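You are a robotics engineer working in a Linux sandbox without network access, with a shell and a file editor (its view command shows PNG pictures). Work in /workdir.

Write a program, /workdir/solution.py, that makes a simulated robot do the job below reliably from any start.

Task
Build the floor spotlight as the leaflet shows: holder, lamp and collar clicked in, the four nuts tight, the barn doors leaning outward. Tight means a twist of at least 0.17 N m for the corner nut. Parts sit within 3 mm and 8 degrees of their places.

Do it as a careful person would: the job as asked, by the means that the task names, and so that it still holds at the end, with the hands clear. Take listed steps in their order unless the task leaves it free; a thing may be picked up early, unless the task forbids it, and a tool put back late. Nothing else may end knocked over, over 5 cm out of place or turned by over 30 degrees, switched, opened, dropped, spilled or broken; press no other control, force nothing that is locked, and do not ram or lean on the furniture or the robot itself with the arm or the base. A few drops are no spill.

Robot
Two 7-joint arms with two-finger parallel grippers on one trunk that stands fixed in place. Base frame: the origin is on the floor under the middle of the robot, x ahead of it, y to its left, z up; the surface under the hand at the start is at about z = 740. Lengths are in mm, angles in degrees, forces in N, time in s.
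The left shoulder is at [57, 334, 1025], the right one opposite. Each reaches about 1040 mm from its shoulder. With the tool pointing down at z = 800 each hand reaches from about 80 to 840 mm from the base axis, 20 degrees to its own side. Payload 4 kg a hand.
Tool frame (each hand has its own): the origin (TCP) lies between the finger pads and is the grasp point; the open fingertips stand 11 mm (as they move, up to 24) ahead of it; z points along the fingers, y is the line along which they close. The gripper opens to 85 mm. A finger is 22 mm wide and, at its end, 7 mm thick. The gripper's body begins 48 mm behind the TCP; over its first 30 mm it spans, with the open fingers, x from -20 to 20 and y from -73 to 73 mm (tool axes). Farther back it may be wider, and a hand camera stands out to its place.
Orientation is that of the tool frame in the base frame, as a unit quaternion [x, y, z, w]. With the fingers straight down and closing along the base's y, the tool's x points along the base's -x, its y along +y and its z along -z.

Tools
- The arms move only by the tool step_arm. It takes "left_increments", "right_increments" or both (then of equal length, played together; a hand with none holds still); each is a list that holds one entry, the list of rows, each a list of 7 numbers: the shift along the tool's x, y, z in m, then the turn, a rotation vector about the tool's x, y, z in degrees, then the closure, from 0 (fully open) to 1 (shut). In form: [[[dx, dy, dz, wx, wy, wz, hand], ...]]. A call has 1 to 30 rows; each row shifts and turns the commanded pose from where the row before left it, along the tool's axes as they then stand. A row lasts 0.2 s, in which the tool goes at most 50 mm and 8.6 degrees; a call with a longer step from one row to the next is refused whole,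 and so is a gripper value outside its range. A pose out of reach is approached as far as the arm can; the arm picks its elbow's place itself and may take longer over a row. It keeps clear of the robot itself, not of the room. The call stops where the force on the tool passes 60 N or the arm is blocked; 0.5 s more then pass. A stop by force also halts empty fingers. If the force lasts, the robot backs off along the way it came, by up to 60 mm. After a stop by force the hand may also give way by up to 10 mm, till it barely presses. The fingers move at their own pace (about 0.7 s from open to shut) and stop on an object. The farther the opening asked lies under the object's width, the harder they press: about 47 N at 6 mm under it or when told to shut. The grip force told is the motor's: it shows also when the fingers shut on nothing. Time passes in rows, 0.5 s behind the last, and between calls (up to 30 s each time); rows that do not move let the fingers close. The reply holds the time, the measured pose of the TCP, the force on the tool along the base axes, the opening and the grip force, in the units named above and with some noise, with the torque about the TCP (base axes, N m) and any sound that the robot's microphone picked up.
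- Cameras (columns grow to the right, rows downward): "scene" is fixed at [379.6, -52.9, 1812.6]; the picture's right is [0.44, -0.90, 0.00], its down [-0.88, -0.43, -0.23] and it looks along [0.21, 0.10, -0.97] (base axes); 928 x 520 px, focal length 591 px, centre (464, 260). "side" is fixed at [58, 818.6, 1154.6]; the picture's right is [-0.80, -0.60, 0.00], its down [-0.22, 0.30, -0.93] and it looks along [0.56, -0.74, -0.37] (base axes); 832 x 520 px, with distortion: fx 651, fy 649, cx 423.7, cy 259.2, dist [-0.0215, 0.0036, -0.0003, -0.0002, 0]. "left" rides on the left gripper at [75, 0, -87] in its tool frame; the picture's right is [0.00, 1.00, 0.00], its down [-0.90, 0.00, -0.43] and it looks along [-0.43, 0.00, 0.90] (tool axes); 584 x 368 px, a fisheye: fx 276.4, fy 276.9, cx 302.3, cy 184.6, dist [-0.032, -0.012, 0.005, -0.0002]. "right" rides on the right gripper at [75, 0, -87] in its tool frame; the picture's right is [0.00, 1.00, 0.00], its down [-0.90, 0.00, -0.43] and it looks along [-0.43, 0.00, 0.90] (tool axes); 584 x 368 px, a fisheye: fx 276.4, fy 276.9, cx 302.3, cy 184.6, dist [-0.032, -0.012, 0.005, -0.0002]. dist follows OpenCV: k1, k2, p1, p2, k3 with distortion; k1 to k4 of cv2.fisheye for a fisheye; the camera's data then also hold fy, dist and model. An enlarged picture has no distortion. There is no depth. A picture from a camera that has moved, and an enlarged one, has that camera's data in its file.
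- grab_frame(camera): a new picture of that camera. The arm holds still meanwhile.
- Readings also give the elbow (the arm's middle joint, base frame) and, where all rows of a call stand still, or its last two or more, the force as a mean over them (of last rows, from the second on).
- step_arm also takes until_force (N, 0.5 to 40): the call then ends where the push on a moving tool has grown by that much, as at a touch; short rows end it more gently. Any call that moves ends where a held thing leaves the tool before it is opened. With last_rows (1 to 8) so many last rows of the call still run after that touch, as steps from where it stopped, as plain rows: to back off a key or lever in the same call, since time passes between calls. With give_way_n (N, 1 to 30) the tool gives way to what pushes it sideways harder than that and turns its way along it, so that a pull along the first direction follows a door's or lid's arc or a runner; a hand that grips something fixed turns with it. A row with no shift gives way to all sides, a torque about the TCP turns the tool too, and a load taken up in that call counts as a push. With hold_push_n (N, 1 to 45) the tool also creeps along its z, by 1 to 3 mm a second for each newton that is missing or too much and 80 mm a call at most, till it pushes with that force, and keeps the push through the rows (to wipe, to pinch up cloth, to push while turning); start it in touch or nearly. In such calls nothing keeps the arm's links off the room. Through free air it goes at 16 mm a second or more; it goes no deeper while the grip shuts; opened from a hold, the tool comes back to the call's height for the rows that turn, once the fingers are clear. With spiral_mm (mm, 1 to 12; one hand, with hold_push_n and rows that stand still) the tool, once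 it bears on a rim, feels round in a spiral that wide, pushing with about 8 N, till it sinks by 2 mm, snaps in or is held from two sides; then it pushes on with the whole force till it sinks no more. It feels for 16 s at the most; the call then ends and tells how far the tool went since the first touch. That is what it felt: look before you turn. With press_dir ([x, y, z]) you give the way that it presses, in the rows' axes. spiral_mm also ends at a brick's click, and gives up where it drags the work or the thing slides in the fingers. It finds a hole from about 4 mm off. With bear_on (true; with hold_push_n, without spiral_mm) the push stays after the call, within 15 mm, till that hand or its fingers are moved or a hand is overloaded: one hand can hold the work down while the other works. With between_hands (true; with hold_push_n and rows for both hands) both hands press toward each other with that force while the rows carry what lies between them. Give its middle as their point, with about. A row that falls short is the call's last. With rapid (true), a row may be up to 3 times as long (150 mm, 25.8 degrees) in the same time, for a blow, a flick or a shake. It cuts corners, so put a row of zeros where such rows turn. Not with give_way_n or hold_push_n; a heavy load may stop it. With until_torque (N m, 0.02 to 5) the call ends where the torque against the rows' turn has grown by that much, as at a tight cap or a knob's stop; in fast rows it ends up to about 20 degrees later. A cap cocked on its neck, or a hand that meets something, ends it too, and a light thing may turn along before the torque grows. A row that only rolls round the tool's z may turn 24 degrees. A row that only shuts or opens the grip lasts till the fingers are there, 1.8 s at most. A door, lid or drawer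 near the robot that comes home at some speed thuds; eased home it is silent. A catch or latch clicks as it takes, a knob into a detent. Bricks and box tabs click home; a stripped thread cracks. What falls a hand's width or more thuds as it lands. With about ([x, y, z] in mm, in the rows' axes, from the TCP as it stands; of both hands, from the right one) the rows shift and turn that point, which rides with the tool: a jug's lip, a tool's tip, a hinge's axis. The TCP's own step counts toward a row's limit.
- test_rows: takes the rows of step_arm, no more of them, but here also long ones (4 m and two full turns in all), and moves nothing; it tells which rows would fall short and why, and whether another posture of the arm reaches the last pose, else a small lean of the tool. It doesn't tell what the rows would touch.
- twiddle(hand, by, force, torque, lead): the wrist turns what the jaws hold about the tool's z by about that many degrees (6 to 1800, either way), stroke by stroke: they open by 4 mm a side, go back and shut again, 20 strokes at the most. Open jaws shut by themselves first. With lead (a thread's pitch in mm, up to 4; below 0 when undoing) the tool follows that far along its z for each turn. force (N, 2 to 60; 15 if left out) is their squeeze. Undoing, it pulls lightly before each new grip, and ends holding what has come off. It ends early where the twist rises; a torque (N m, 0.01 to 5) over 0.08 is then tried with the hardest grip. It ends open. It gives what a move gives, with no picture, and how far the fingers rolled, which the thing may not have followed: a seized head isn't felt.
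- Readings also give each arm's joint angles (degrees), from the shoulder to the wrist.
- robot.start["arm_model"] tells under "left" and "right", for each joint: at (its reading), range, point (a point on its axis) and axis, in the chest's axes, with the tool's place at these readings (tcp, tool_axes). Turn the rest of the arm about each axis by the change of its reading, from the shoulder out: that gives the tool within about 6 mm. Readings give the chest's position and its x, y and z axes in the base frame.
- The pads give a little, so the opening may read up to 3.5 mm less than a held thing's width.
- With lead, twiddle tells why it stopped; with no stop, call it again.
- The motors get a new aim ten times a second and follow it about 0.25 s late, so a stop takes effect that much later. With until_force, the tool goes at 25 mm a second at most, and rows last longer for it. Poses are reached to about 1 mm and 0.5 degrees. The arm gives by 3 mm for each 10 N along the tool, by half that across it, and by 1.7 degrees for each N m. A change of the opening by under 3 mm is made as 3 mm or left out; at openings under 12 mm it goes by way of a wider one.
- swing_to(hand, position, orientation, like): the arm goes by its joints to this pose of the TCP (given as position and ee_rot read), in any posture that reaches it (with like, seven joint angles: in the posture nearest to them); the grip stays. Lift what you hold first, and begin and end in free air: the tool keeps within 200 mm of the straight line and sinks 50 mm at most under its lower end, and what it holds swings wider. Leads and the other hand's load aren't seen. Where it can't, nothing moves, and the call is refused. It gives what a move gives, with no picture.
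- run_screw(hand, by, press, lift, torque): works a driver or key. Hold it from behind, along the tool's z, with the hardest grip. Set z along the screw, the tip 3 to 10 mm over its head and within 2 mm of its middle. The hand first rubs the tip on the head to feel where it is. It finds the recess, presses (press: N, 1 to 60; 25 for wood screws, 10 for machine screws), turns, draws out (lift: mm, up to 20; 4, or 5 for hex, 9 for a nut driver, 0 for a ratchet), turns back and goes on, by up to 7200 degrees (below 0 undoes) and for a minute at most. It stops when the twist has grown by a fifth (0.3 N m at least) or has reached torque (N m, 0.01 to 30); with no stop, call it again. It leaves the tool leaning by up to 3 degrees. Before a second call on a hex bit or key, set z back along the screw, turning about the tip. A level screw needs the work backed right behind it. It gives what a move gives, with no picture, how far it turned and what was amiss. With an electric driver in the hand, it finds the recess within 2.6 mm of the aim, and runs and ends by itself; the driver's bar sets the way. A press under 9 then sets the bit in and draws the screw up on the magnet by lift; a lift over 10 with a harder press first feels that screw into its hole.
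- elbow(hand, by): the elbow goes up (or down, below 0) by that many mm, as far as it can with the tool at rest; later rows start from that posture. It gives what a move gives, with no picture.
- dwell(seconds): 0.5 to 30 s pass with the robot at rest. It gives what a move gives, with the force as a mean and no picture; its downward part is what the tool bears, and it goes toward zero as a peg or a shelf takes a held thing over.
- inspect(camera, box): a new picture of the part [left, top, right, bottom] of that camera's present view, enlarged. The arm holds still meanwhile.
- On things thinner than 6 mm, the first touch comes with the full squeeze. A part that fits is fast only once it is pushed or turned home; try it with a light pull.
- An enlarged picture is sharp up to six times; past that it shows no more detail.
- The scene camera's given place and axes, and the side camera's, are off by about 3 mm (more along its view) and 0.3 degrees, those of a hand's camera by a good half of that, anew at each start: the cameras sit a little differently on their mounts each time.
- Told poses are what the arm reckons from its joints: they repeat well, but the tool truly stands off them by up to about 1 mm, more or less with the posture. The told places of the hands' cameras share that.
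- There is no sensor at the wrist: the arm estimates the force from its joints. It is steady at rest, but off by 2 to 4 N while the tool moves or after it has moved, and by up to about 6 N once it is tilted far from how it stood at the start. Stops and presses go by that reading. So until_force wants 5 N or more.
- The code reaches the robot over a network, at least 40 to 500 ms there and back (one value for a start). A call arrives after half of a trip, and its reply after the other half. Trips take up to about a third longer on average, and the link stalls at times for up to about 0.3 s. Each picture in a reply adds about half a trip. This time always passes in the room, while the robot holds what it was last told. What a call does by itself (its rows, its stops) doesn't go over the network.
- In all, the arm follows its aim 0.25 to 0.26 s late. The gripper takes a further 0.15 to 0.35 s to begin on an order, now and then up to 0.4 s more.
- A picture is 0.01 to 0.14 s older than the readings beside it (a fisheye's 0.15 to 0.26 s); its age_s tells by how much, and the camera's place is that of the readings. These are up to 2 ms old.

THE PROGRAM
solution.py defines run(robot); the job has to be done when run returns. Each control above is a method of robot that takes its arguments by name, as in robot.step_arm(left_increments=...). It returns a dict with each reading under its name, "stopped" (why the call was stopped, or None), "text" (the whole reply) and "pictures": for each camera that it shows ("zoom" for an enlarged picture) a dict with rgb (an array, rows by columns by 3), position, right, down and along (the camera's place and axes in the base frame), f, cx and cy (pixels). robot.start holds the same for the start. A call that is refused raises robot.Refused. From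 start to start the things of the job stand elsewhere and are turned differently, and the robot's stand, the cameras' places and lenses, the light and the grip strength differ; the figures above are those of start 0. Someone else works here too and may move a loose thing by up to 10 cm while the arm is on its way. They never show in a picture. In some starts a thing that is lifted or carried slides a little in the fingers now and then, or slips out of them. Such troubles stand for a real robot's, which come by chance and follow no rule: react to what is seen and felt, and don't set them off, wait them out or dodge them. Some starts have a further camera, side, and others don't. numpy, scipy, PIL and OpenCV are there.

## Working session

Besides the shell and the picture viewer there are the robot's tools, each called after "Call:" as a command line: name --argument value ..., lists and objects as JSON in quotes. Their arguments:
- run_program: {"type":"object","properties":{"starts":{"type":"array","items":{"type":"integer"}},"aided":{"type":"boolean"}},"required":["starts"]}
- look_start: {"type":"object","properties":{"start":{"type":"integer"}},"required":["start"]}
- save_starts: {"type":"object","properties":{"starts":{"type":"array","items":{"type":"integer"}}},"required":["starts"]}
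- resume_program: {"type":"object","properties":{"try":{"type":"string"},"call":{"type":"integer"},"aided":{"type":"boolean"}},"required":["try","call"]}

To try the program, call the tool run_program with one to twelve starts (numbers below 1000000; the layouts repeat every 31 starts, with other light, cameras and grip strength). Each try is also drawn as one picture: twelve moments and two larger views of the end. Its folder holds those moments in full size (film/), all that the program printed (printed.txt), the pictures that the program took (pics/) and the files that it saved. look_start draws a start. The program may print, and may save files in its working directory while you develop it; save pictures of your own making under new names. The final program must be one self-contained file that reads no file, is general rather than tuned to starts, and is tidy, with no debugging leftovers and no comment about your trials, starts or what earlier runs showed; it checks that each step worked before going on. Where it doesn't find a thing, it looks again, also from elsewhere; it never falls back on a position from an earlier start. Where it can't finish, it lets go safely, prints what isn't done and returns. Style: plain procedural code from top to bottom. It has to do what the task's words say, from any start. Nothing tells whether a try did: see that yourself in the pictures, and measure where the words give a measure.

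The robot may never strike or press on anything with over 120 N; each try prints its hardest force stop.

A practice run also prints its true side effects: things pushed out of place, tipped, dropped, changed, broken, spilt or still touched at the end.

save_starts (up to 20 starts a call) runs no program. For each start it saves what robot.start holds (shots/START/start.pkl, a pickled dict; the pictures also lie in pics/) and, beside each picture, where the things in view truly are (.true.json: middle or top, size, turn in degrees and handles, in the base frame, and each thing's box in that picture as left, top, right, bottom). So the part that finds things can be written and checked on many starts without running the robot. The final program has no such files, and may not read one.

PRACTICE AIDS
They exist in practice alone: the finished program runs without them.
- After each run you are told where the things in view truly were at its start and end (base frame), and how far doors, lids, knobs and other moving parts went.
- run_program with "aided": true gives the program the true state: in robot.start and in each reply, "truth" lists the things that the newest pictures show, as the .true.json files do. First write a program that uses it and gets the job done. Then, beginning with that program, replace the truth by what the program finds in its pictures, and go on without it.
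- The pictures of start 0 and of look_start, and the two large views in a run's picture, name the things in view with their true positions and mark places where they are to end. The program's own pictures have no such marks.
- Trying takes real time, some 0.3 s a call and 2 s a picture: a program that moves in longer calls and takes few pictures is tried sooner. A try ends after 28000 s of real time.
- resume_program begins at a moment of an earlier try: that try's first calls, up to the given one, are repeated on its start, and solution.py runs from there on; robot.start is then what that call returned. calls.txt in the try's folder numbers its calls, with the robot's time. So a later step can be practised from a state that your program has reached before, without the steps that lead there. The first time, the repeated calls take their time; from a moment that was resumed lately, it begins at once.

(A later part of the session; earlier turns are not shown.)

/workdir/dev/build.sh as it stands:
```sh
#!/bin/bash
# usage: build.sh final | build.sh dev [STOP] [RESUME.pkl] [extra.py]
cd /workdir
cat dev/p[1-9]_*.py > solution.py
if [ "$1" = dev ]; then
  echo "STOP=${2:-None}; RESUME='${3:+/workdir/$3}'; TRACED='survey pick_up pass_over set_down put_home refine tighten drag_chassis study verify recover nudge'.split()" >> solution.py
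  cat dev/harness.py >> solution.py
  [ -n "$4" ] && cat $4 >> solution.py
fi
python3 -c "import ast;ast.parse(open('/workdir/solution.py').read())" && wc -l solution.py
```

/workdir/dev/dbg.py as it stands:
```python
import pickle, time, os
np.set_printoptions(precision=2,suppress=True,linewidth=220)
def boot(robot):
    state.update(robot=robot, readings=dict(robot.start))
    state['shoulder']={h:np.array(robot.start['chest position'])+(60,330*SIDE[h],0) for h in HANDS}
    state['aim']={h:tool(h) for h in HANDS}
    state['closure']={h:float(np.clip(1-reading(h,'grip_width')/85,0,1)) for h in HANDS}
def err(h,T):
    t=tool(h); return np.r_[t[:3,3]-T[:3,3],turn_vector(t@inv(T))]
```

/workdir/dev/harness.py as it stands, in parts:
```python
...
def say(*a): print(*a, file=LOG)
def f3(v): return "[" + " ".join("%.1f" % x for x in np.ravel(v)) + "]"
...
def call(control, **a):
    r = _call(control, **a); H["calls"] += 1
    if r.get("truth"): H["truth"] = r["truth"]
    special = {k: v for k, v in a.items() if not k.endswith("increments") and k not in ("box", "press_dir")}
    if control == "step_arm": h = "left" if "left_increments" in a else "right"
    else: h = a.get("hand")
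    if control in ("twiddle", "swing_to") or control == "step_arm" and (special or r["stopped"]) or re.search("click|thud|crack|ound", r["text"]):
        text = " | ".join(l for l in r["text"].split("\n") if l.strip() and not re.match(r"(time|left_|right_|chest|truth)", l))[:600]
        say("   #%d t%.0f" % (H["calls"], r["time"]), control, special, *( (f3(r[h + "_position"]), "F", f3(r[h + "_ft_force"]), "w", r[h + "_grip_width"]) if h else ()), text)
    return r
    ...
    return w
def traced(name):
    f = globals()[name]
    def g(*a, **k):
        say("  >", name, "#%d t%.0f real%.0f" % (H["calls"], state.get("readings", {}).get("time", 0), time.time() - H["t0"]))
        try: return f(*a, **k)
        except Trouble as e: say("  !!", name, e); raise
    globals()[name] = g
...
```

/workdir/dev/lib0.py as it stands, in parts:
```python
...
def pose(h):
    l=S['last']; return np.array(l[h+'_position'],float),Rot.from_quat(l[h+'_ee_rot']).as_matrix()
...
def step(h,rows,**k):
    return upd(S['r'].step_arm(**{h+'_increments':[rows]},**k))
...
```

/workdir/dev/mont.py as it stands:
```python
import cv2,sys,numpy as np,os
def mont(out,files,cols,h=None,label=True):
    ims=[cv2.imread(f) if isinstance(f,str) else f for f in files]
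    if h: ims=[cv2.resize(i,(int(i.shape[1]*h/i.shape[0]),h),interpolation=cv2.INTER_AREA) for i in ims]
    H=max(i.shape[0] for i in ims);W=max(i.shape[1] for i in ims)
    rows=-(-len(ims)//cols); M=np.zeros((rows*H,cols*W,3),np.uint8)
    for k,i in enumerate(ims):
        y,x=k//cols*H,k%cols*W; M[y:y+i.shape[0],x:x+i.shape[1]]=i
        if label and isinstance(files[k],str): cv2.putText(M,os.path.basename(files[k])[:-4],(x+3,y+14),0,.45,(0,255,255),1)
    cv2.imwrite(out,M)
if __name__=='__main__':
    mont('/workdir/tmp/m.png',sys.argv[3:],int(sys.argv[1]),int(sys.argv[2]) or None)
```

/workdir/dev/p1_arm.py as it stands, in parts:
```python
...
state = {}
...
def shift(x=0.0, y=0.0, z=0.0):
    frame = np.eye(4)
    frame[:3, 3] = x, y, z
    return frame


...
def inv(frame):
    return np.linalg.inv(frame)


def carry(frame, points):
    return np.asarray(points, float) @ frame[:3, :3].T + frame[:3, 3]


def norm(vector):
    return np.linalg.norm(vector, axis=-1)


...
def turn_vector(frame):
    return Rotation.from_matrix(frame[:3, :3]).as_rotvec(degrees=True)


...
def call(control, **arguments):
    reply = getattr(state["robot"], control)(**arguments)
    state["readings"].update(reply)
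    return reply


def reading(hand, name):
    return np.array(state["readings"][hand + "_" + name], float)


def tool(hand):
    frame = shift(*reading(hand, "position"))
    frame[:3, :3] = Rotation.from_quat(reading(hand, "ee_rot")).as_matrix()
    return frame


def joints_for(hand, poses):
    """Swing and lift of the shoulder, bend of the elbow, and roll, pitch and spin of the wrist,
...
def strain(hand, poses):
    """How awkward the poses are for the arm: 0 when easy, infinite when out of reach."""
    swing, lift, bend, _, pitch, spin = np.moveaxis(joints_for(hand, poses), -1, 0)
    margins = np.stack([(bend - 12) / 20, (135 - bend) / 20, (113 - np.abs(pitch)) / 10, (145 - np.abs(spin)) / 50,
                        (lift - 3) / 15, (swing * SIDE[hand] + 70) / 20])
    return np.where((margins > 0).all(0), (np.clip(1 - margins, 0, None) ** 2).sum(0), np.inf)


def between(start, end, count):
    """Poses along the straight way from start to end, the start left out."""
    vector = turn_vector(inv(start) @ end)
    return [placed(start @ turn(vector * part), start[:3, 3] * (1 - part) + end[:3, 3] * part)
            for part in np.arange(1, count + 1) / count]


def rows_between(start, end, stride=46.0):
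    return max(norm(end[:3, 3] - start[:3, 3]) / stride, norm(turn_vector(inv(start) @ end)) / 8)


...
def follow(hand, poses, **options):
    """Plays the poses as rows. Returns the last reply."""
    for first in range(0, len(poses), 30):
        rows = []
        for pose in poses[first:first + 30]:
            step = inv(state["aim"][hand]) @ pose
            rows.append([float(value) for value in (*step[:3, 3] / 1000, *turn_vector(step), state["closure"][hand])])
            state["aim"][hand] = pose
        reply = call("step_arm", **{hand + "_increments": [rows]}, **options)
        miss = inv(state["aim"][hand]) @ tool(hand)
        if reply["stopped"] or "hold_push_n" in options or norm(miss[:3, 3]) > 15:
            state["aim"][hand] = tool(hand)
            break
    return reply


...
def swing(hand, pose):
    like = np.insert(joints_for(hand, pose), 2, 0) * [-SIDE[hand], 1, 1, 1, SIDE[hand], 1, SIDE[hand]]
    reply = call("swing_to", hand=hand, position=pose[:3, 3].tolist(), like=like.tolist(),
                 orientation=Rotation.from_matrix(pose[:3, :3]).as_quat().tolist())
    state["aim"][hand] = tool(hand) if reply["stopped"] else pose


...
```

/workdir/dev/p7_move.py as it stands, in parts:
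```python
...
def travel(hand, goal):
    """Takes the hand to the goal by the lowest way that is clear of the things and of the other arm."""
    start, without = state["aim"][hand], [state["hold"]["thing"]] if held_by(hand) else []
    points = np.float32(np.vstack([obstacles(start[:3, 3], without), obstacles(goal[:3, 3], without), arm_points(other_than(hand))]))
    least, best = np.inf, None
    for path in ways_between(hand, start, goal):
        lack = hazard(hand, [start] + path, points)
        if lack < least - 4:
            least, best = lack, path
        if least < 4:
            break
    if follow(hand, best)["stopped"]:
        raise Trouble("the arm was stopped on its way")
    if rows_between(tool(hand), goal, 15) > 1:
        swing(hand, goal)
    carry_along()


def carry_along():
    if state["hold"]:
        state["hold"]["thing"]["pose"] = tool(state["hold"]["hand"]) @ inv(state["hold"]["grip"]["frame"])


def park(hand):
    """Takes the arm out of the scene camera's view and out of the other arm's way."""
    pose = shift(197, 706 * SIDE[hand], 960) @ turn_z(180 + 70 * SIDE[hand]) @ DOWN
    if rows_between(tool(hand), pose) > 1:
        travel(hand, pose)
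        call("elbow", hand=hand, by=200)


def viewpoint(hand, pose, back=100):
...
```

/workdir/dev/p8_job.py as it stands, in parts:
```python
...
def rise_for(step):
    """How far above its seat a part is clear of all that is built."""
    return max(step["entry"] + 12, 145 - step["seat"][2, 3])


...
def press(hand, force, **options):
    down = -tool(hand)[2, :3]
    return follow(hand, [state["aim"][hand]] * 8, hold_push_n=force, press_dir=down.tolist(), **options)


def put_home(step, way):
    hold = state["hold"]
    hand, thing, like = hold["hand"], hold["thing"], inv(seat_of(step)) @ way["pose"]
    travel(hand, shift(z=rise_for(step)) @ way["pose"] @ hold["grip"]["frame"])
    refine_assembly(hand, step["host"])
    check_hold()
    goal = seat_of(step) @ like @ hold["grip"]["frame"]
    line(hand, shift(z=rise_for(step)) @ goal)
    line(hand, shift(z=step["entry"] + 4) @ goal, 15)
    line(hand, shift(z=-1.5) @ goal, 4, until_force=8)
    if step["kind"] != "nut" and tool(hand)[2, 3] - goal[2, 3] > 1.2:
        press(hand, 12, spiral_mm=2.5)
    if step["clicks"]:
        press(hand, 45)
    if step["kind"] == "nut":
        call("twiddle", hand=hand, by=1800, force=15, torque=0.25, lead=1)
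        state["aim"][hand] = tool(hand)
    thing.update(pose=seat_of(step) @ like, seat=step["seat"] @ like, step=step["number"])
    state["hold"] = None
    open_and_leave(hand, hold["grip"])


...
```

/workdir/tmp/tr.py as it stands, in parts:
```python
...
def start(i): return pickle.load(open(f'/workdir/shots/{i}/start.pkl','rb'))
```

```bash
cd /workdir && cat runs/013_start0/log.txt | cut -c1-330; cat > dev/ov.sh <<'EOF'
#!/bin/bash
# ov.sh rundir cols height numbers...
d=$1; c=$2; h=$3; shift 3; f=""
for n in "$@"; do f="$f $(ls /workdir/runs/$d/o*_$(printf %03d $n).jpg)"; done
python3 /workdir/dev/mont.py $c $h $f
EOF
chmod +x dev/ov.sh
```

```text
  > survey #12 t13 real20
   travel left [197.0 706.0 960.0] ways 1 lack 0 err [1.3 0.5 0.0] [-0.1 -0.1 -0.2] q3 -16 9s
   travel right [197.0 -706.0 960.0] ways 1 lack 0 err [0.2 -0.2 0.0] [0.2 -0.3 0.1] q3 25 8s
STEP 0 holder #27
  plan 1.4 first:left lean0 w24 gap11 gc0.6 last:left lean0 w24 gap7 gc0.6  0.8s
   travel left [427.5 253.3 874.1] ways 1 lack 0 err [-0.3 -0.4 0.6] [-0.3 0.0 -0.2] q3 -35 4s
  > refine #29 t51 real81
   locate louvred panel 0.63 at [472.7 250.0 784.7] moved [-6.8 0.7 -0.2] [0.0 0.4 0.5] o0031_001.jpg 0.1s
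   locate holder 0.84 at [421.1 254.2 752.2] moved [-6.5 1.0 0.2] [0.1 0.1 0.2] o0031_002.jpg 0.0s
STEP 0 holder #31
  plan -1.7 first:left lean0 w24 gap17 gc0.6 last:left lean0 w24 gap7 gc0.6  0.6s
  > pick_up #31 t53 real85
   travel left [421.2 254.2 804.4] ways 1 lack 0 err [-0.5 -0.4 0.2] [-0.4 -0.1 -0.4] q3 -28 1s
   #34 t59 step_arm {'until_force': 8} [420.8 253.2 774.0] F [0.0 -0.3 -0.9] w 32.4 left joints allow a turn about the tool's z of: [270.0, -210.0]
   shut left 23.6 F [0.2 0.3 -0.6]
   locate holder 0.75 at [422.3 254.3 792.4] moved [0.2 0.7 -0.3] [-0.3 0.1 -0.0] o0038_003.jpg 0.1s
STEP 0 holder #38
  plan 0.0 last:left lean1 w24 gap6 gc0.6  0.0s
  > put_home #38 t64 real104
   travel left [629.4 106.8 919.3] ways 2 lack 0 err [0.0 -0.8 1.4] [-0.3 0.0 -0.0] q3 -31 4s
   locate chassis 0.70 at [623.6 108.8 805.4] moved [-6.6 1.1 -0.4] [0.0 0.2 0.2] o0041_004.jpg 0.2s
   locate holder 0.74 at [629.5 107.1 897.6] moved [-0.1 0.2 0.2] [0.2 -0.1 -0.0] o0043_005.jpg 0.1s
   #46 t77 step_arm {'until_force': 8} [622.8 106.5 814.8] F [0.2 -0.2 -0.3] w 23.6 left joints allow a turn about the tool's z of: [250.0, -160.0] | stopped in row 3 (left hand): the force on the tool changed by as much as was asked; the commanded pose now lies on the row's line, as far along as the tool got
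   #47 t92 step_arm {'hold_push_n': 12, 'spiral_mm': 2.5} [623.0 107.9 809.7] F [-0.1 -0.2 0.4] w 23.6 left joints allow a turn about the tool's z of: [250.0, -170.0] | the left tool went since the first touch: [-0.3, 1.0, -4.4] | heard: snap | stopped in row 8 (left hand): it sank and bears again, or is held from two sides; the
   #48 t95 step_arm {'hold_push_n': 45} [623.1 108.0 808.2] F [-17.7 8.8 45.3] w 24.0 left joints allow a turn about the tool's z of: [250.0, -170.0]
STEP 1 reflector #50
  plan 1.0 first:left lean0 w56 gap25 gc0.7 last:left lean0 w56 gap16 gc0.7  0.7s
   travel left [627.7 503.1 878.1] ways 2 lack 2 err [0.5 -0.3 1.5] [0.1 -0.2 -0.1] q3 -36 4s
  > refine #52 t106 real217
   locate reflector 0.84 at [621.6 503.8 754.9] moved [-6.4 0.7 -0.1] [0.0 0.2 -0.3] o0054_006.jpg 0.1s
STEP 1 reflector #54
  plan -2.0 first:left lean0 w56 gap25 gc0.7 last:left lean0 w56 gap16 gc0.7  0.5s
  > pick_up #54 t107 real221
   travel left [621.7 503.8 808.0] ways 1 lack 0 err [0.3 -0.2 0.6] [-0.1 -0.1 0.2] q3 -34 2s
   #57 t113 step_arm {'until_force': 8} [621.7 503.3 778.3] F [-0.1 1.9 -1.1] w 63.6 left joints allow a turn about the tool's z of: [180.0, -240.0]
   shut left 54.4 F [-0.2 2.0 -1.1]
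   locate reflector 0.71 at [621.5 504.4 794.5] moved [-0.1 0.6 -0.1] [-0.2 0.0 -0.0] o0061_007.jpg 0.1s
STEP 1 reflector #61
  plan 0.0 last:left lean0 w56 gap15 gc0.7  0.0s
  > put_home #61 t118 real244
   travel left [623.3 108.0 923.5] ways 2 lack 0 err [0.9 0.5 0.3] [-0.1 0.1 -0.2] q3 -46 5s
   locate chassis 0.61 at [624.0 108.9 805.5] moved [0.4 0.1 0.1] [-0.1 0.1 0.0] o0064_008.jpg 0.2s
   locate reflector 0.75 at [623.6 108.9 899.7] moved [-0.3 0.3 0.1] [0.2 -0.1 -0.0] o0066_009.jpg 0.1s
   #69 t133 step_arm {'until_force': 8} [624.6 107.6 813.0] F [0.1 1.3 3.1] w 54.4 left joints allow a turn about the tool's z of: [160.0, -250.0]
STEP 2 lamp #71
  plan 8.2 first:left lean0 w13 gap22 gc1.0 taken w15 1.8s
   travel left [745.5 191.6 866.0] ways 3 lack 0 err [0.9 -0.1 1.1] [-0.0 0.2 0.1] q3 -40 3s
  > refine #73 t142 real305
   locate lamp 0.71 at [747.6 175.0 747.4] moved [-6.3 0.9 -0.0] [0.0 0.0 0.1] o0075_010.jpg 0.1s
STEP 2 lamp #75
  plan 5.2 first:left lean0 w13 gap16 gc1.0 taken w15 1.7s
  > pick_up #75 t144 real309
   travel left [739.1 192.5 796.0] ways 1 lack 0 err [0.2 0.4 0.2] [-0.0 0.2 -0.1] q3 -42 2s
   #78 t151 step_arm {'until_force': 8} [739.7 192.0 766.7] F [0.0 -0.1 0.0] w 20.8 left joints allow a turn about the tool's z of: [140.0, -230.0]
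   shut left 12.8 F [0.0 0.1 0.2]
   locate lamp 0.78 at [748.3 174.8 786.9] moved [0.4 -0.1 -0.5] [-0.4 -0.2 -0.3] o0082_011.jpg 0.1s
STEP 2 lamp #82
  plan 5.1 first:left lean180 w13 gap0 gc1.0 taken w15 1.2s
  > pass_over #82 t156 real331
   travel left [525.1 -53.4 977.5] ways 25 lack 8 err [0.4 0.0 0.4] [0.1 0.3 0.1] q3 -71 6s
   locate lamp 0.81 at [520.4 -80.2 980.5] moved [-0.0 -0.3 0.2] [0.6 -0.2 -0.4] o0085_012.jpg 0.1s
   travel right [535.9 -161.9 1052.1] ways 1 lack 0 err [-3.0 1.6 2.5] [0.3 0.1 0.2] q3 -29 5s
   locate lamp 0.78 at [519.5 -80.3 980.6] moved [-0.8 0.1 -0.0] [0.3 -0.1 -0.2] o0089_013.jpg 0.0s
   #92 t179 step_arm {'until_force': 8} [522.2 -97.8 1005.3] F [4.5 0.3 0.9] w 23.2 right joints allow a turn about the tool's z of: [270.0, -180.0]
  !! pass_over the lamp could not be gripped
Traceback (most recent call last):
  File "solution.py", line 1581, in run
    try: _run(robot)
         ~~~~^^^^^^^
  File "solution.py", line 1504, in run
    build()
    ~~~~~^^
  File "solution.py", line 1497, in build
    advance(step)
    ~~~~~~~^^^^^^
  File "solution.py", line 1571, in advance
    return _advance(step, *a, **k)
  File "solution.py", line 1473, in advance
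    pass_over(plan)
    ~~~~~~~~~^^^^^^
  File "solution.py", line 1561, in g
    try: return f(*a, **k)
                ~^^^^^^^^^
  File "solution.py", line 1377, in pass_over
    state["hold"] = close_on(taker, thing, grip)
                    ~~~~~~~~^^^^^^^^^^^^^^^^^^^^
  File "solution.py", line 1349, in close_on
    raise Trouble("the %s could not be gripped" % thing["kind"])
<run_path>.Trouble: the lamp could not be gripped
```

```bash
cd /workdir && dev/ov.sh 013_start0 3 480 4 5 8 9 12 13; ls runs/013_start0/film
```

```text
00_0s.png
01_11s.png
02_30s.png
03_47s.png
04_59s.png
05_70s.png
06_98s.png
07_113s.png
08_131s.png
09_148s.png
10_164s.png
11_181s.png
```

View /workdir/tmp/m.png

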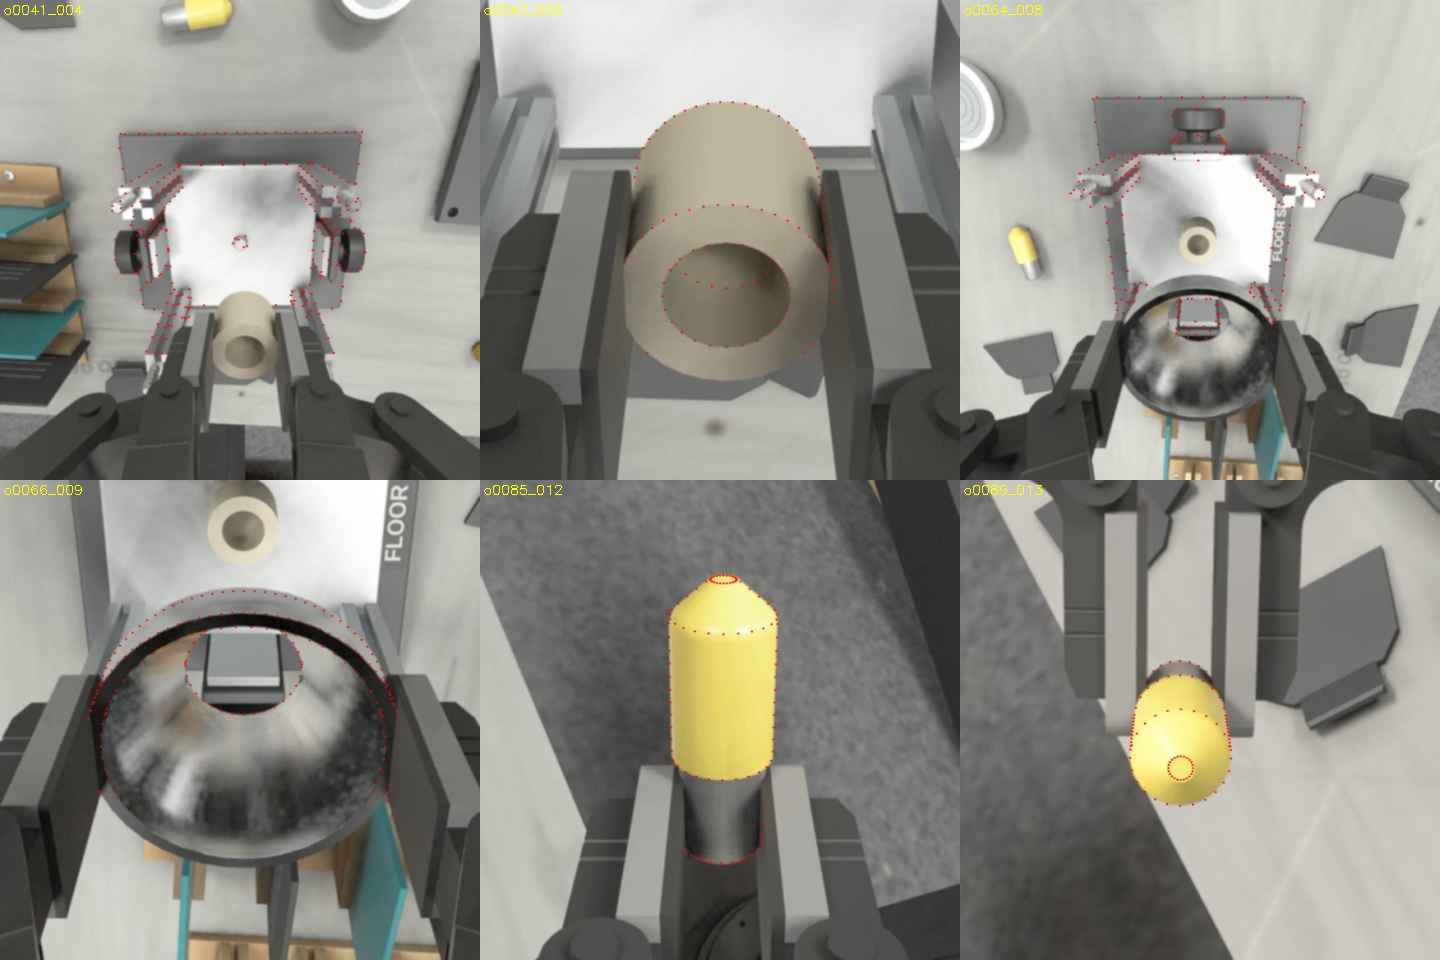

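View /workdir/runs/013_start0/film.png

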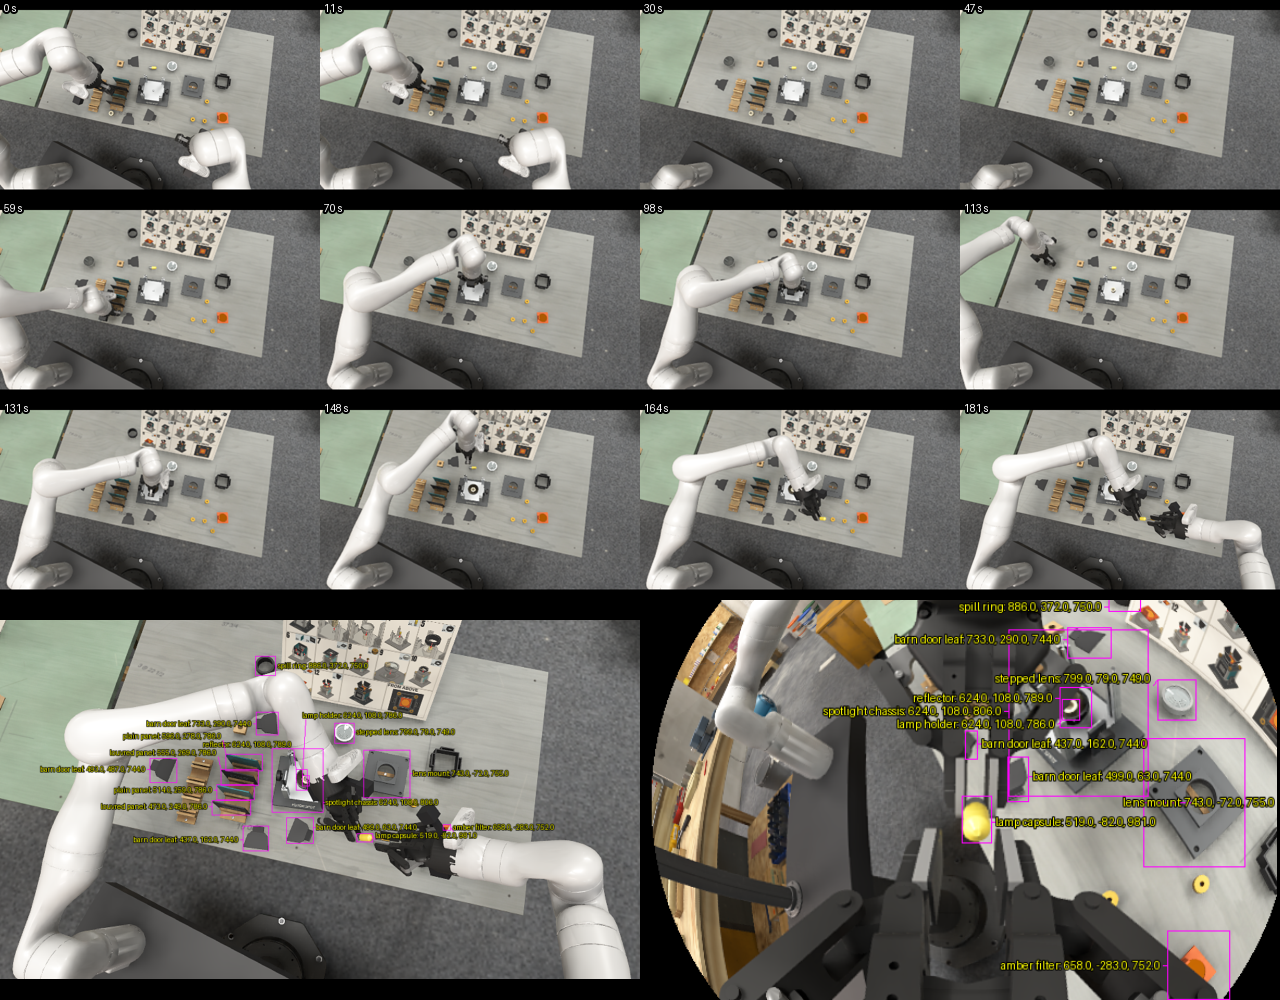

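```bash
cd /workdir && cat dev/p1_arm.py dev/dbg.py > solution.py && cat >> solution.py <<'EOF'
def run(robot):
    boot(robot); print(robot.start['text'][:1500])
    T=tool('right'); print(joints_for('right',T), strain('right',T))
    r=call('test_rows',right_increments=[[[0,0,0.005,0,0,0,.73]]*8]); print(r['text'][:1500])
    for k in range(7):
        r=call('step_arm',right_increments=[[[0,0,0.002,0,0,0,.73]]*2]); print(carry(inv(T),tool('right')[:3,3]),reading('right','joint angles'),r['text'][r['text'].find('turn about'):][:300])
EOF
```

```text
(no output)
```

Call:
resume_program --try "runs/013_start0" --call 91 --aided true

```text
start 0: the program ran to its end; ended at 186 s after 8 calls; force stops 0; side effects: sp lamp is still touched; picture: runs/014_start0/film.png
truly, at the start (base frame, mm): spotlight chassis middle [624.0, 108.0, 806.0], turned -72.0 degrees; reflector middle [621.0, 503.0, 755.0], turned 59.0 degrees; spill ring middle [886.0, 372.0, 750.0], turned 56.0 degrees; louvred panel middle [473.0, 249.0, 786.0], turned -77.0 degrees; plain panel middle [514.0, 259.0, 786.0], turned -77.0 degrees; louvred panel middle [555.0, 269.0, 786.0], turned -77.0 degrees; plain panel middle [596.0, 278.0, 786.0], turned -77.0 degrees; lens mount middle [743.0, -72.0, 755.0], turned -77.0 degrees; stepped lens middle [799.0, 79.0, 749.0], turned 167.0 degrees; amber filter middle [658.0, -283.0, 752.0], turned -155.0 degrees; barn door leaf middle [437.0, 162.0, 744.0], turned -72.0 degrees; barn door leaf middle [733.0, 290.0, 744.0], turned 31.0 degrees; barn door leaf middle [499.0, 63.0, 744.0], turned -175.0 degrees; barn door leaf middle [493.0, 487.0, 744.0], turned 9.0 degrees; lamp holder middle [421.0, 254.0, 752.0],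 turned -21.0 degrees; lamp capsule middle [747.0, 174.0, 747.0], turned 23.0 degrees
truly, at the end (base frame, mm): spotlight chassis middle [624.0, 108.0, 806.0], turned -72.0 degrees; reflector middle [624.0, 108.0, 789.0], turned 1.0 degrees; spill ring middle [886.0, 372.0, 750.0], turned 56.0 degrees; louvred panel middle [473.0, 249.0, 786.0], turned -77.0 degrees; plain panel middle [514.0, 259.0, 786.0], turned -77.0 degrees; louvred panel middle [555.0, 269.0, 786.0], turned -77.0 degrees; plain panel middle [596.0, 278.0, 786.0], turned -77.0 degrees; lens mount middle [743.0, -72.0, 755.0], turned -77.0 degrees; stepped lens middle [799.0, 79.0, 749.0], turned 167.0 degrees; amber filter middle [658.0, -283.0, 752.0], turned -155.0 degrees; barn door leaf middle [437.0, 162.0, 744.0], turned -72.0 degrees; barn door leaf middle [733.0, 290.0, 744.0], turned 31.0 degrees; barn door leaf middle [499.0, 63.0, 744.0], turned -175.0 degrees; barn door leaf middle [493.0, 487.0, 744.0], turned 9.0 degrees; lamp holder middle [624.0, 108.0, 786.0], turned -20.0 degrees; lamp capsule middle [519.0, -81.0, 981.0], turned 44.0 degrees
time: 176.5
left_position: [525.5, -53.9, 978.1]
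left_ee_rot: [-0.62, 0.631, -0.099, -0.456]
left_ft_force: [-0.5, -1.9, -1.1]
left_torque: [0.04, 0.05, -0.24]
left_grip_width: 12.8
left_finger_force: 46.5
left_joint angles: [-7.1, 70.5, -71.2, 57.7, 7.7, 76.8, 54.2]
left_elbow: [450.0, 388.8, 1170.8]
right_position: [525.9, -119.5, 1021.8]
right_ee_rot: [0.754, 0.484, 0.183, -0.405]
right_ft_force: [3.6, 2.5, -0.6]
right_torque: [-0.07, 0.21, 0.65]
right_grip_width: 23.2
right_finger_force: 0.0
right_joint angles: [-21.9, 37.6, -29.9, 86.9, -37.4, 69.5, 78.6]
right_elbow: [294.2, -431.0, 1360.1]
right joints allow a turn about the tool's z of: [270.0, -180.0]
chest position: [0.1, 0.1, 1024.8]
chest axes: [[1.0, 0.0, 0.0], [0.0, 1.0, 0.0], [0.0, 0.0, 1.0]]
[ -3.81  33.96  87.65  52.21  79.98 -89.3 ] 0.0
every row is in reach
[0.16 0.45 3.17] [-21.7  37.7 -30.   87.3 -37.5  68.9  78.7] turn about the tool's z of: [270.0, -180.0]
chest position: [0.1, 0.1, 1024.8]
chest axes: [[1.0, 0.0, 0.0], [0.0, 1.0, 0.0], [0.0, 0.0, 1.0]]
[-0.11 -0.06  7.69] [-21.4  37.8 -30.1  87.7 -37.7  68.2  78.9] turn about the tool's z of: [270.0, -180.0]
chest position: [0.1, 0.1, 1024.8]
chest axes: [[1.0, 0.0, 0.0], [0.0, 1.0, 0.0], [0.0, 0.0, 1.0]]
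[ 0.24 -0.24 11.18] [-21.1  37.9 -30.1  87.9 -37.8  67.8  78.9] turn about the tool's z of: [270.0, -180.0]
chest position: [0.1, 0.1, 1024.8]
chest axes: [[1.0, 0.0, 0.0], [0.0, 1.0, 0.0], [0.0, 0.0, 1.0]]
[ 0.04 -0.01 15.58] [-20.8  38.1 -30.2  88.3 -37.9  67.1  79. ] turn about the tool's z of: [270.0, -180.0]
chest position: [0.1, 0.1, 1024.8]
chest axes: [[1.0, 0.0, 0.0], [0.0, 1.0, 0.0], [0.0, 0.0, 1.0]]
[ 0.79 -0.14 19.31] [-20.5  38.2 -30.3  88.5 -38.   66.5  79. ] turn about the tool's z of: [270.0, -180.0]
chest position: [0.1, 0.1, 1024.8]
chest axes: [[1.0, 0.0, 0.0], [0.0, 1.0, 0.0], [0.0, 0.0, 1.0]]
[ 0.05 -0.22 23.52] [-20.2  38.3 -30.3  88.9 -38.1  65.9  79.2] turn about the tool's z of: [270.0, -180.0]
chest position: [0.1, 0.1, 1024.8]
chest axes: [[1.0, 0.0, 0.0], [0.0, 1.0, 0.0], [0.0, 0.0, 1.0]]
[ 0.02 -0.25 27.47] [-19.9  38.5 -30.4  89.2 -38.2  65.3  79.3] turn about the tool's z of: [270.0, -180.0]
chest position: [0.1, 0.1, 1024.8]
chest axes: [[1.0, 0.0, 0.0], [0.0, 1.0, 0.0], [0.0, 0.0, 1.0]]
```

```bash
cd /workdir && python3 - <<'EOF'
p='dev/p1_arm.py'; s=open(p).read()
s=s.replace('''    """Plays the poses as rows. Returns the last reply."""
''','''    """Plays the poses as rows, and keeps the pose that the arm aims at in step with its readings. Returns the last reply."""
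''')
s=s.replace('''        miss = inv(state["aim"][hand]) @ tool(hand)
        if reply["stopped"] or "hold_push_n" in options or norm(miss[:3, 3]) > 15:
            state["aim"][hand] = tool(hand)
            break
''','''        miss, ended = norm(state["aim"][hand][:3, 3] - tool(hand)[:3, 3]), reply["stopped"] or "hold_push_n" in options
        state["aim"][hand] = tool(hand) if ended or miss > 1.8 else between(state["aim"][hand], tool(hand), 2)[0]
        if ended or miss > 15:
            break
''')
open(p,'w').write(s)
p='dev/p7_move.py'; s=open(p).read()
s=s.replace('''        swing(hand, goal)
    carry_along()''','''        swing(hand, goal)
    if rows_between(tool(hand), goal, 2) > 1:
        line(hand, goal)
    carry_along()''')
s=s.replace('''        call("elbow", hand=hand, by=200)
''','''        call("elbow", hand=hand, by=200)
        state["aim"][hand] = tool(hand)
''')
open(p,'w').write(s)
p='dev/p8_job.py'; s=open(p).read()
s=s.replace('''    line(hand, shift(z=rise_for(step)) @ goal)
    line(hand, shift(z=step["entry"] + 4) @ goal, 15)
    line(hand, shift(z=-1.5) @ goal, 4, until_force=8)
    if step["kind"] != "nut" and tool(hand)[2, 3] - goal[2, 3] > 1.2:
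        press(hand, 12, spiral_mm=2.5)
    if step["clicks"]:
        press(hand, 45)
''','''    line(hand, shift(z=rise_for(step)) @ goal)
    for above in (9, 5, 2.5):
        line(hand, shift(z=step["entry"] + above) @ goal, 15)
    line(hand, shift(z=-1.5) @ goal, 4, until_force=8)
    heard = ""
    if step["kind"] != "nut" and tool(hand)[2, 3] - goal[2, 3] > 1.2:
        heard = press(hand, 12, spiral_mm=2.5)["text"]
    if step["clicks"] and "snap" not in heard:
        press(hand, 45)
''')
open(p,'w').write(s)
p='dev/harness.py'; s=open(p).read()
s=s.replace('''(time|left_|right_|chest|truth)''','''(time|left_|right_|chest|truth|\\w+ joints allow)''')
s=s.replace('''def traced(name):''','''_line = line
def line(hand, pose, *a, **k):
    r = _line(hand, pose, *a, **k); t = tool(hand)
    say("     line", hand, "err", f3(t[:3, 3] - pose[:3, 3]), f3(turn_vector(t @ inv(pose)))); return r
def traced(name):''')
open(p,'w').write(s)
EOF
dev/build.sh dev 9
```

```text
1593 solution.py
```

Call:
run_program --starts '[0]' --aided true

```text
start 0: the program ran to its end; ended at 547 s after 279 calls; force stops 0; side effects: none; picture: runs/015_start0/film.png
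truly, at the start (base frame, mm): spotlight chassis middle [624.0, 108.0, 806.0], turned -72.0 degrees; reflector middle [621.0, 503.0, 755.0], turned 59.0 degrees; spill ring middle [886.0, 372.0, 750.0], turned 56.0 degrees; louvred panel middle [473.0, 249.0, 786.0], turned -77.0 degrees; plain panel middle [514.0, 259.0, 786.0], turned -77.0 degrees; louvred panel middle [555.0, 269.0, 786.0], turned -77.0 degrees; plain panel middle [596.0, 278.0, 786.0], turned -77.0 degrees; lens mount middle [743.0, -72.0, 755.0], turned -77.0 degrees; stepped lens middle [799.0, 79.0, 749.0], turned 167.0 degrees; amber filter middle [658.0, -283.0, 752.0], turned -155.0 degrees; barn door leaf middle [437.0, 162.0, 744.0], turned -72.0 degrees; barn door leaf middle [733.0, 290.0, 744.0], turned 31.0 degrees; barn door leaf middle [499.0, 63.0, 744.0], turned -175.0 degrees; barn door leaf middle [493.0, 487.0, 744.0], turned 9.0 degrees; lamp holder middle [421.0, 254.0, 752.0], turned -21.0 degrees; lamp capsule middle [747.0, 174.0, 747.0], turned 23.0 degrees
truly, at the end (base frame, mm): spotlight chassis middle [624.0, 108.0, 806.0], turned -72.0 degrees; reflector middle [623.0, 107.0, 789.0], turned 1.0 degrees; spill ring middle [624.0, 107.0, 808.0], turned 119.0 degrees; louvred panel middle [666.0, 122.0, 814.0], turned -72.0 degrees; plain panel middle [638.0, 66.0, 814.0], turned 18.0 degrees; louvred panel middle [581.0, 94.0, 814.0], turned -73.0 degrees; plain panel middle [609.0, 150.0, 814.0], turned 18.0 degrees; lens mount middle [624.0, 109.0, 861.0], turned -72.0 degrees; stepped lens middle [799.0, 79.0, 749.0], turned 167.0 degrees; amber filter middle [658.0, -283.0, 752.0], turned -155.0 degrees; barn door leaf middle [437.0, 162.0, 744.0],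 turned -72.0 degrees; barn door leaf middle [733.0, 290.0, 744.0], turned 31.0 degrees; barn door leaf middle [499.0, 63.0, 744.0], turned -175.0 degrees; barn door leaf middle [493.0, 487.0, 744.0], turned 9.0 degrees; lamp holder middle [624.0, 108.0, 786.0], turned -19.0 degrees; lamp capsule middle [623.0, 108.0, 810.0], turned -168.0 degrees
calls 279 sim 547 real 1341 cpu 34 steps 9
```

```bash
cd /workdir && grep -v -e "^   travel" runs/015_start0/log.txt | sed -e 's/the force on the tool changed.*/TOUCH/' -e 's/; the commanded.*//' | awk '/put_home/{p=1} /^STEP/{p=0} p||/pass_over|shut|!!/' | cut -c1-260
```

```text
   shut left 23.6 F [-1.1 1.3 0.7]
  > put_home #38 t62 real101
   locate chassis 0.68 at [623.6 108.9 805.4] moved [-6.5 1.1 -0.4] [0.0 0.2 0.2] o0041_004.jpg 0.2s
   locate holder 0.74 at [629.2 107.1 896.9] moved [-0.0 0.1 0.1] [0.0 -0.0 -0.0] o0043_005.jpg 0.0s
     line left err [0.0 -0.6 0.1] [0.0 -0.1 -0.4]
     line left err [-0.5 -0.2 -0.2] [0.0 -0.0 0.1]
     line left err [-0.2 -0.4 -0.1] [0.0 -0.0 0.1]
     line left err [-0.7 0.2 -0.1] [0.0 -0.0 0.1]
   #48 t78 step_arm {'until_force': 8} [623.4 108.0 812.7] F [-1.2 0.9 -0.5] w 23.6 stopped in row 3 (left hand): TOUCH
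     line left err [0.3 0.0 6.4] [0.0 -0.0 0.1]
   #49 t90 step_arm {'hold_push_n': 12, 'spiral_mm': 2.5} [623.5 108.0 810.4] F [-0.9 0.9 -0.7] w 23.6 the left tool went since the first touch: [0.0, 0.1, -2.4] | heard: snap | stopped in row 8 (left hand): it sank and bears again, or is held from two sides
     line left err [-0.1 0.0 0.1] [-0.1 -0.0 -0.0]
   shut left 54.4 F [-2.2 1.5 -0.6]
  > put_home #62 t112 real226
   locate chassis 0.64 at [623.6 108.6 805.6] moved [0.0 -0.3 0.2] [-0.1 0.1 -0.0] o0065_008.jpg 0.1s
   locate reflector 0.75 at [624.7 108.7 898.0] moved [-0.1 -0.2 0.1] [0.1 0.1 0.0] o0067_009.jpg 0.1s
     line left err [0.2 -0.6 0.5] [0.2 -0.0 -0.2]
     line left err [0.1 0.0 -0.4] [0.2 -0.0 -0.2]
     line left err [0.2 -0.1 0.1] [0.2 -0.0 -0.2]
     line left err [-0.1 -0.3 0.1] [-0.5 0.2 0.3]
   #72 t129 step_arm {'until_force': 8} [624.0 108.2 812.4] F [-1.7 0.5 2.2] w 54.4 
     line left err [0.4 -0.1 2.3] [-0.2 -0.2 -0.1]
     line left err [-0.0 -0.4 0.3] [0.0 -0.0 0.0]
   shut left 12.8 F [-1.2 0.1 -0.7]
  > pass_over #85 t151 real312
   shut right 14.4 F [3.2 0.4 -0.1]
  > put_home #103 t187 real395
   locate chassis 0.58 at [623.2 108.9 805.3] moved [-0.4 0.3 -0.3] [0.1 0.0 -0.3] o0106_015.jpg 0.2s
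   locate lamp 0.71 at [624.4 108.8 906.9] moved [0.3 0.0 0.2] [-0.1 0.2 -0.0] o0108_016.jpg 0.0s
     line right err [0.2 -0.5 0.0] [0.0 -0.3 0.2]
     line right err [0.8 -0.1 0.2] [-0.1 0.1 0.0]
     line right err [0.7 -0.3 -0.3] [-0.3 0.2 0.0]
     line right err [-0.2 -0.1 0.6] [0.5 -0.1 0.1]
   #113 t203 step_arm {'until_force': 8} [624.6 109.4 840.8] F [-0.8 0.6 5.3] w 14.4 
     line right err [0.1 0.3 4.8] [-0.0 0.0 -0.1]
   #114 t220 step_arm {'hold_push_n': 12, 'spiral_mm': 2.5} [626.0 108.8 839.4] F [-0.3 2.7 7.0] w 14.4 the right tool went since the first touch: [1.0, -0.3, -1.3]
   #115 t223 step_arm {'hold_push_n': 45} [630.8 110.2 830.8] F [-4.7 -3.4 40.5] w 14.8 
     line right err [-5.1 -3.6 -37.1] [-1.1 1.5 -0.2]
   shut left 56.0 F [-0.6 0.6 -0.2]
   shut left 54.8 F [-0.1 0.8 0.0]
  > put_home #148 t289 real644
   locate chassis 0.69 at [623.4 108.9 805.2] moved [0.2 0.0 -0.0] [-0.0 0.0 0.3] o0151_022.jpg 0.2s
   locate reflector 0.60 at [623.1 108.7 787.9] moved [-0.3 -0.3 0.1] [-0.0 -0.0 -0.1] o0151_023.jpg 0.0s
   locate ring 0.64 at [623.9 109.4 894.9] moved [0.1 0.2 0.1] [0.0 -0.1 0.0] o0153_024.jpg 0.1s
     line left err [-0.1 -0.6 0.4] [-0.3 -0.0 0.2]
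     line left err [-0.0 -0.1 0.4] [-0.3 -0.0 0.2]
     line left err [-0.2 0.5 -1.0] [-0.3 -0.0 0.2]
     line left err [-0.7 -0.9 -0.1] [0.4 -0.3 0.0]
   #158 t305 step_arm {'until_force': 8} [623.1 107.3 828.7] F [-0.6 0.4 -0.2] w 54.8 
     line left err [-0.0 -0.6 -0.0] [0.1 0.3 0.2]
     line left err [-0.3 0.3 -0.3] [-0.0 0.1 -0.1]
   shut left 2.8 F [0.3 0.0 -1.4]
  > put_home #171 t329 real733
   locate chassis 0.71 at [624.0 109.0 805.5] moved [0.6 0.1 0.3] [-0.1 -0.0 -0.0] o0174_032.jpg 0.2s
   locate louvred panel 0.55 at [580.4 95.0 923.7] moved [0.2 -0.0 0.0] [-0.2 -0.2 0.4] o0176_033.jpg 0.1s
     line left err [0.6 0.5 -0.5] [-0.1 0.1 0.3]
     line left err [-0.3 0.2 -0.3] [-0.0 -0.0 -0.3]
     line left err [-0.0 0.1 -0.4] [-0.0 0.1 -0.3]
     line left err [0.2 -0.0 0.3] [-0.0 -0.0 0.3]
   #181 t346 step_arm {'until_force': 8} [581.0 94.7 858.2] F [-0.6 0.4 0.8] w 2.8 
     line left err [0.2 -0.0 2.0] [-0.1 0.1 0.1]
     line left err [0.8 0.1 0.2] [-0.0 -0.0 -0.1]
   shut left 2.8 F [-0.7 -0.6 -0.8]
  > put_home #194 t368 real830
   locate chassis 0.70 at [624.2 108.7 805.5] moved [0.2 -0.3 0.0] [-0.0 -0.0 -0.0] o0197_041.jpg 0.2s
   locate louvred panel 0.43 at [666.0 121.3 924.4] moved [0.2 -0.5 -0.3] [0.9 0.3 -0.2] o0199_042.jpg 0.1s
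     line left err [-0.2 -0.3 -0.5] [0.2 0.1 -0.5]
     line left err [-0.5 0.3 0.3] [0.0 -0.1 0.1]
     line left err [-0.6 -0.2 0.1] [0.0 0.0 0.0]
     line left err [-0.1 -0.1 -0.7] [0.0 0.0 0.0]
   #204 t386 step_arm {'until_force': 8} [666.8 123.1 866.0] F [-0.2 0.1 -0.4] w 2.8 stopped in row 22 (left hand): TOUCH
     line left err [0.5 -0.5 9.3] [0.2 0.1 0.0]
   #205 t403 step_arm {'hold_push_n': 12, 'spiral_mm': 2.5} [666.6 123.0 865.5] F [-1.8 0.9 6.3] w 3.2 the left tool went since the first touch: [-0.1, 0.0, -0.5]
     line left err [-0.2 -0.4 -4.5] [-0.2 0.4 -0.0]
   shut left 2.8 F [-0.8 0.8 1.0]
  > put_home #218 t426 real1022
   locate chassis 0.69 at [623.6 109.2 805.5] moved [-0.6 0.5 -0.0] [0.1 -0.0 -0.0] o0221_048.jpg 0.2s
   locate plain panel 0.52 at [637.6 66.0 923.9] moved [0.1 0.2 -0.1] [-0.2 -0.4 0.5] o0223_049.jpg 0.1s
     line left err [-0.2 -0.2 -0.3] [0.1 -0.2 -0.2]
     line left err [0.3 0.1 0.2] [-0.0 0.2 -0.2]
     line left err [0.3 -0.0 0.2] [-0.0 0.2 -0.2]
     line left err [0.4 -0.0 0.5] [-0.0 0.2 0.4]
   #228 t444 step_arm {'until_force': 8} [636.9 65.3 858.9] F [-1.1 0.1 4.0] w 2.8 
     line left err [0.5 -0.1 1.8] [-0.1 0.1 0.4]
     line left err [-0.3 0.7 -2.4] [-0.0 -0.0 -0.0]
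   shut left 2.8 F [-1.7 0.8 0.7]
  > put_home #241 t468 real1128
   locate chassis 0.68 at [624.1 109.3 805.5] moved [0.5 0.1 0.0] [0.0 -0.0 -0.0] o0244_053.jpg 0.2s
   locate plain panel 0.56 at [610.3 151.8 923.8] moved [0.3 0.3 -0.1] [-0.1 -0.1 0.1] o0246_054.jpg 0.1s
     line left err [-0.1 -0.4 -0.3] [0.1 -0.1 0.3]
     line left err [-0.4 0.1 -0.1] [0.1 -0.1 -0.2]
     line left err [-0.2 0.2 -0.2] [0.1 -0.1 -0.2]
     line left err [0.8 0.3 -0.3] [-0.1 -0.1 -0.2]
   #251 t484 step_arm {'until_force': 8} [610.6 151.5 938.0] F [-0.7 0.7 0.9] w 2.8 stopped in row 4 (left hand): TOUCH
     line left err [0.3 -0.2 79.9] [0.1 -0.1 -0.2]
   #252 t498 step_arm {'hold_push_n': 12, 'spiral_mm': 2.5} [609.7 151.8 858.5] F [-0.2 0.7 -0.4] w 2.8 the left tool went since the first touch: [-0.6, 0.5, -79.4]
     line left err [-0.1 0.3 0.4] [0.0 0.0 0.0]
   shut right 58.0 F [0.5 0.9 0.5]
  > put_home #267 t529 real1297
   locate chassis 0.71 at [623.7 109.4 805.4] moved [-0.5 0.1 -0.1] [-0.0 0.0 -0.4] o0270_058.jpg 0.1s
   locate mount 0.81 at [624.4 109.6 890.4] moved [0.0 0.2 -0.5] [0.0 0.0 0.1] o0272_059.jpg 0.1s
     line right err [0.2 -0.2 -0.4] [-0.2 -0.1 0.2]
     line right err [0.2 -0.1 -0.8] [0.2 0.1 0.1]
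     line right err [0.5 -0.2 -1.1] [0.3 0.2 0.1]
     line right err [-0.3 0.3 0.2] [-0.2 0.0 0.0]
   #277 t543 step_arm {'until_force': 8} [623.6 109.4 883.6] F [1.2 0.9 1.7] w 58.0 
     line right err [0.2 0.4 1.3] [0.0 0.1 0.2]
     line right err [-0.8 0.4 -0.2] [0.1 0.0 0.1]
```

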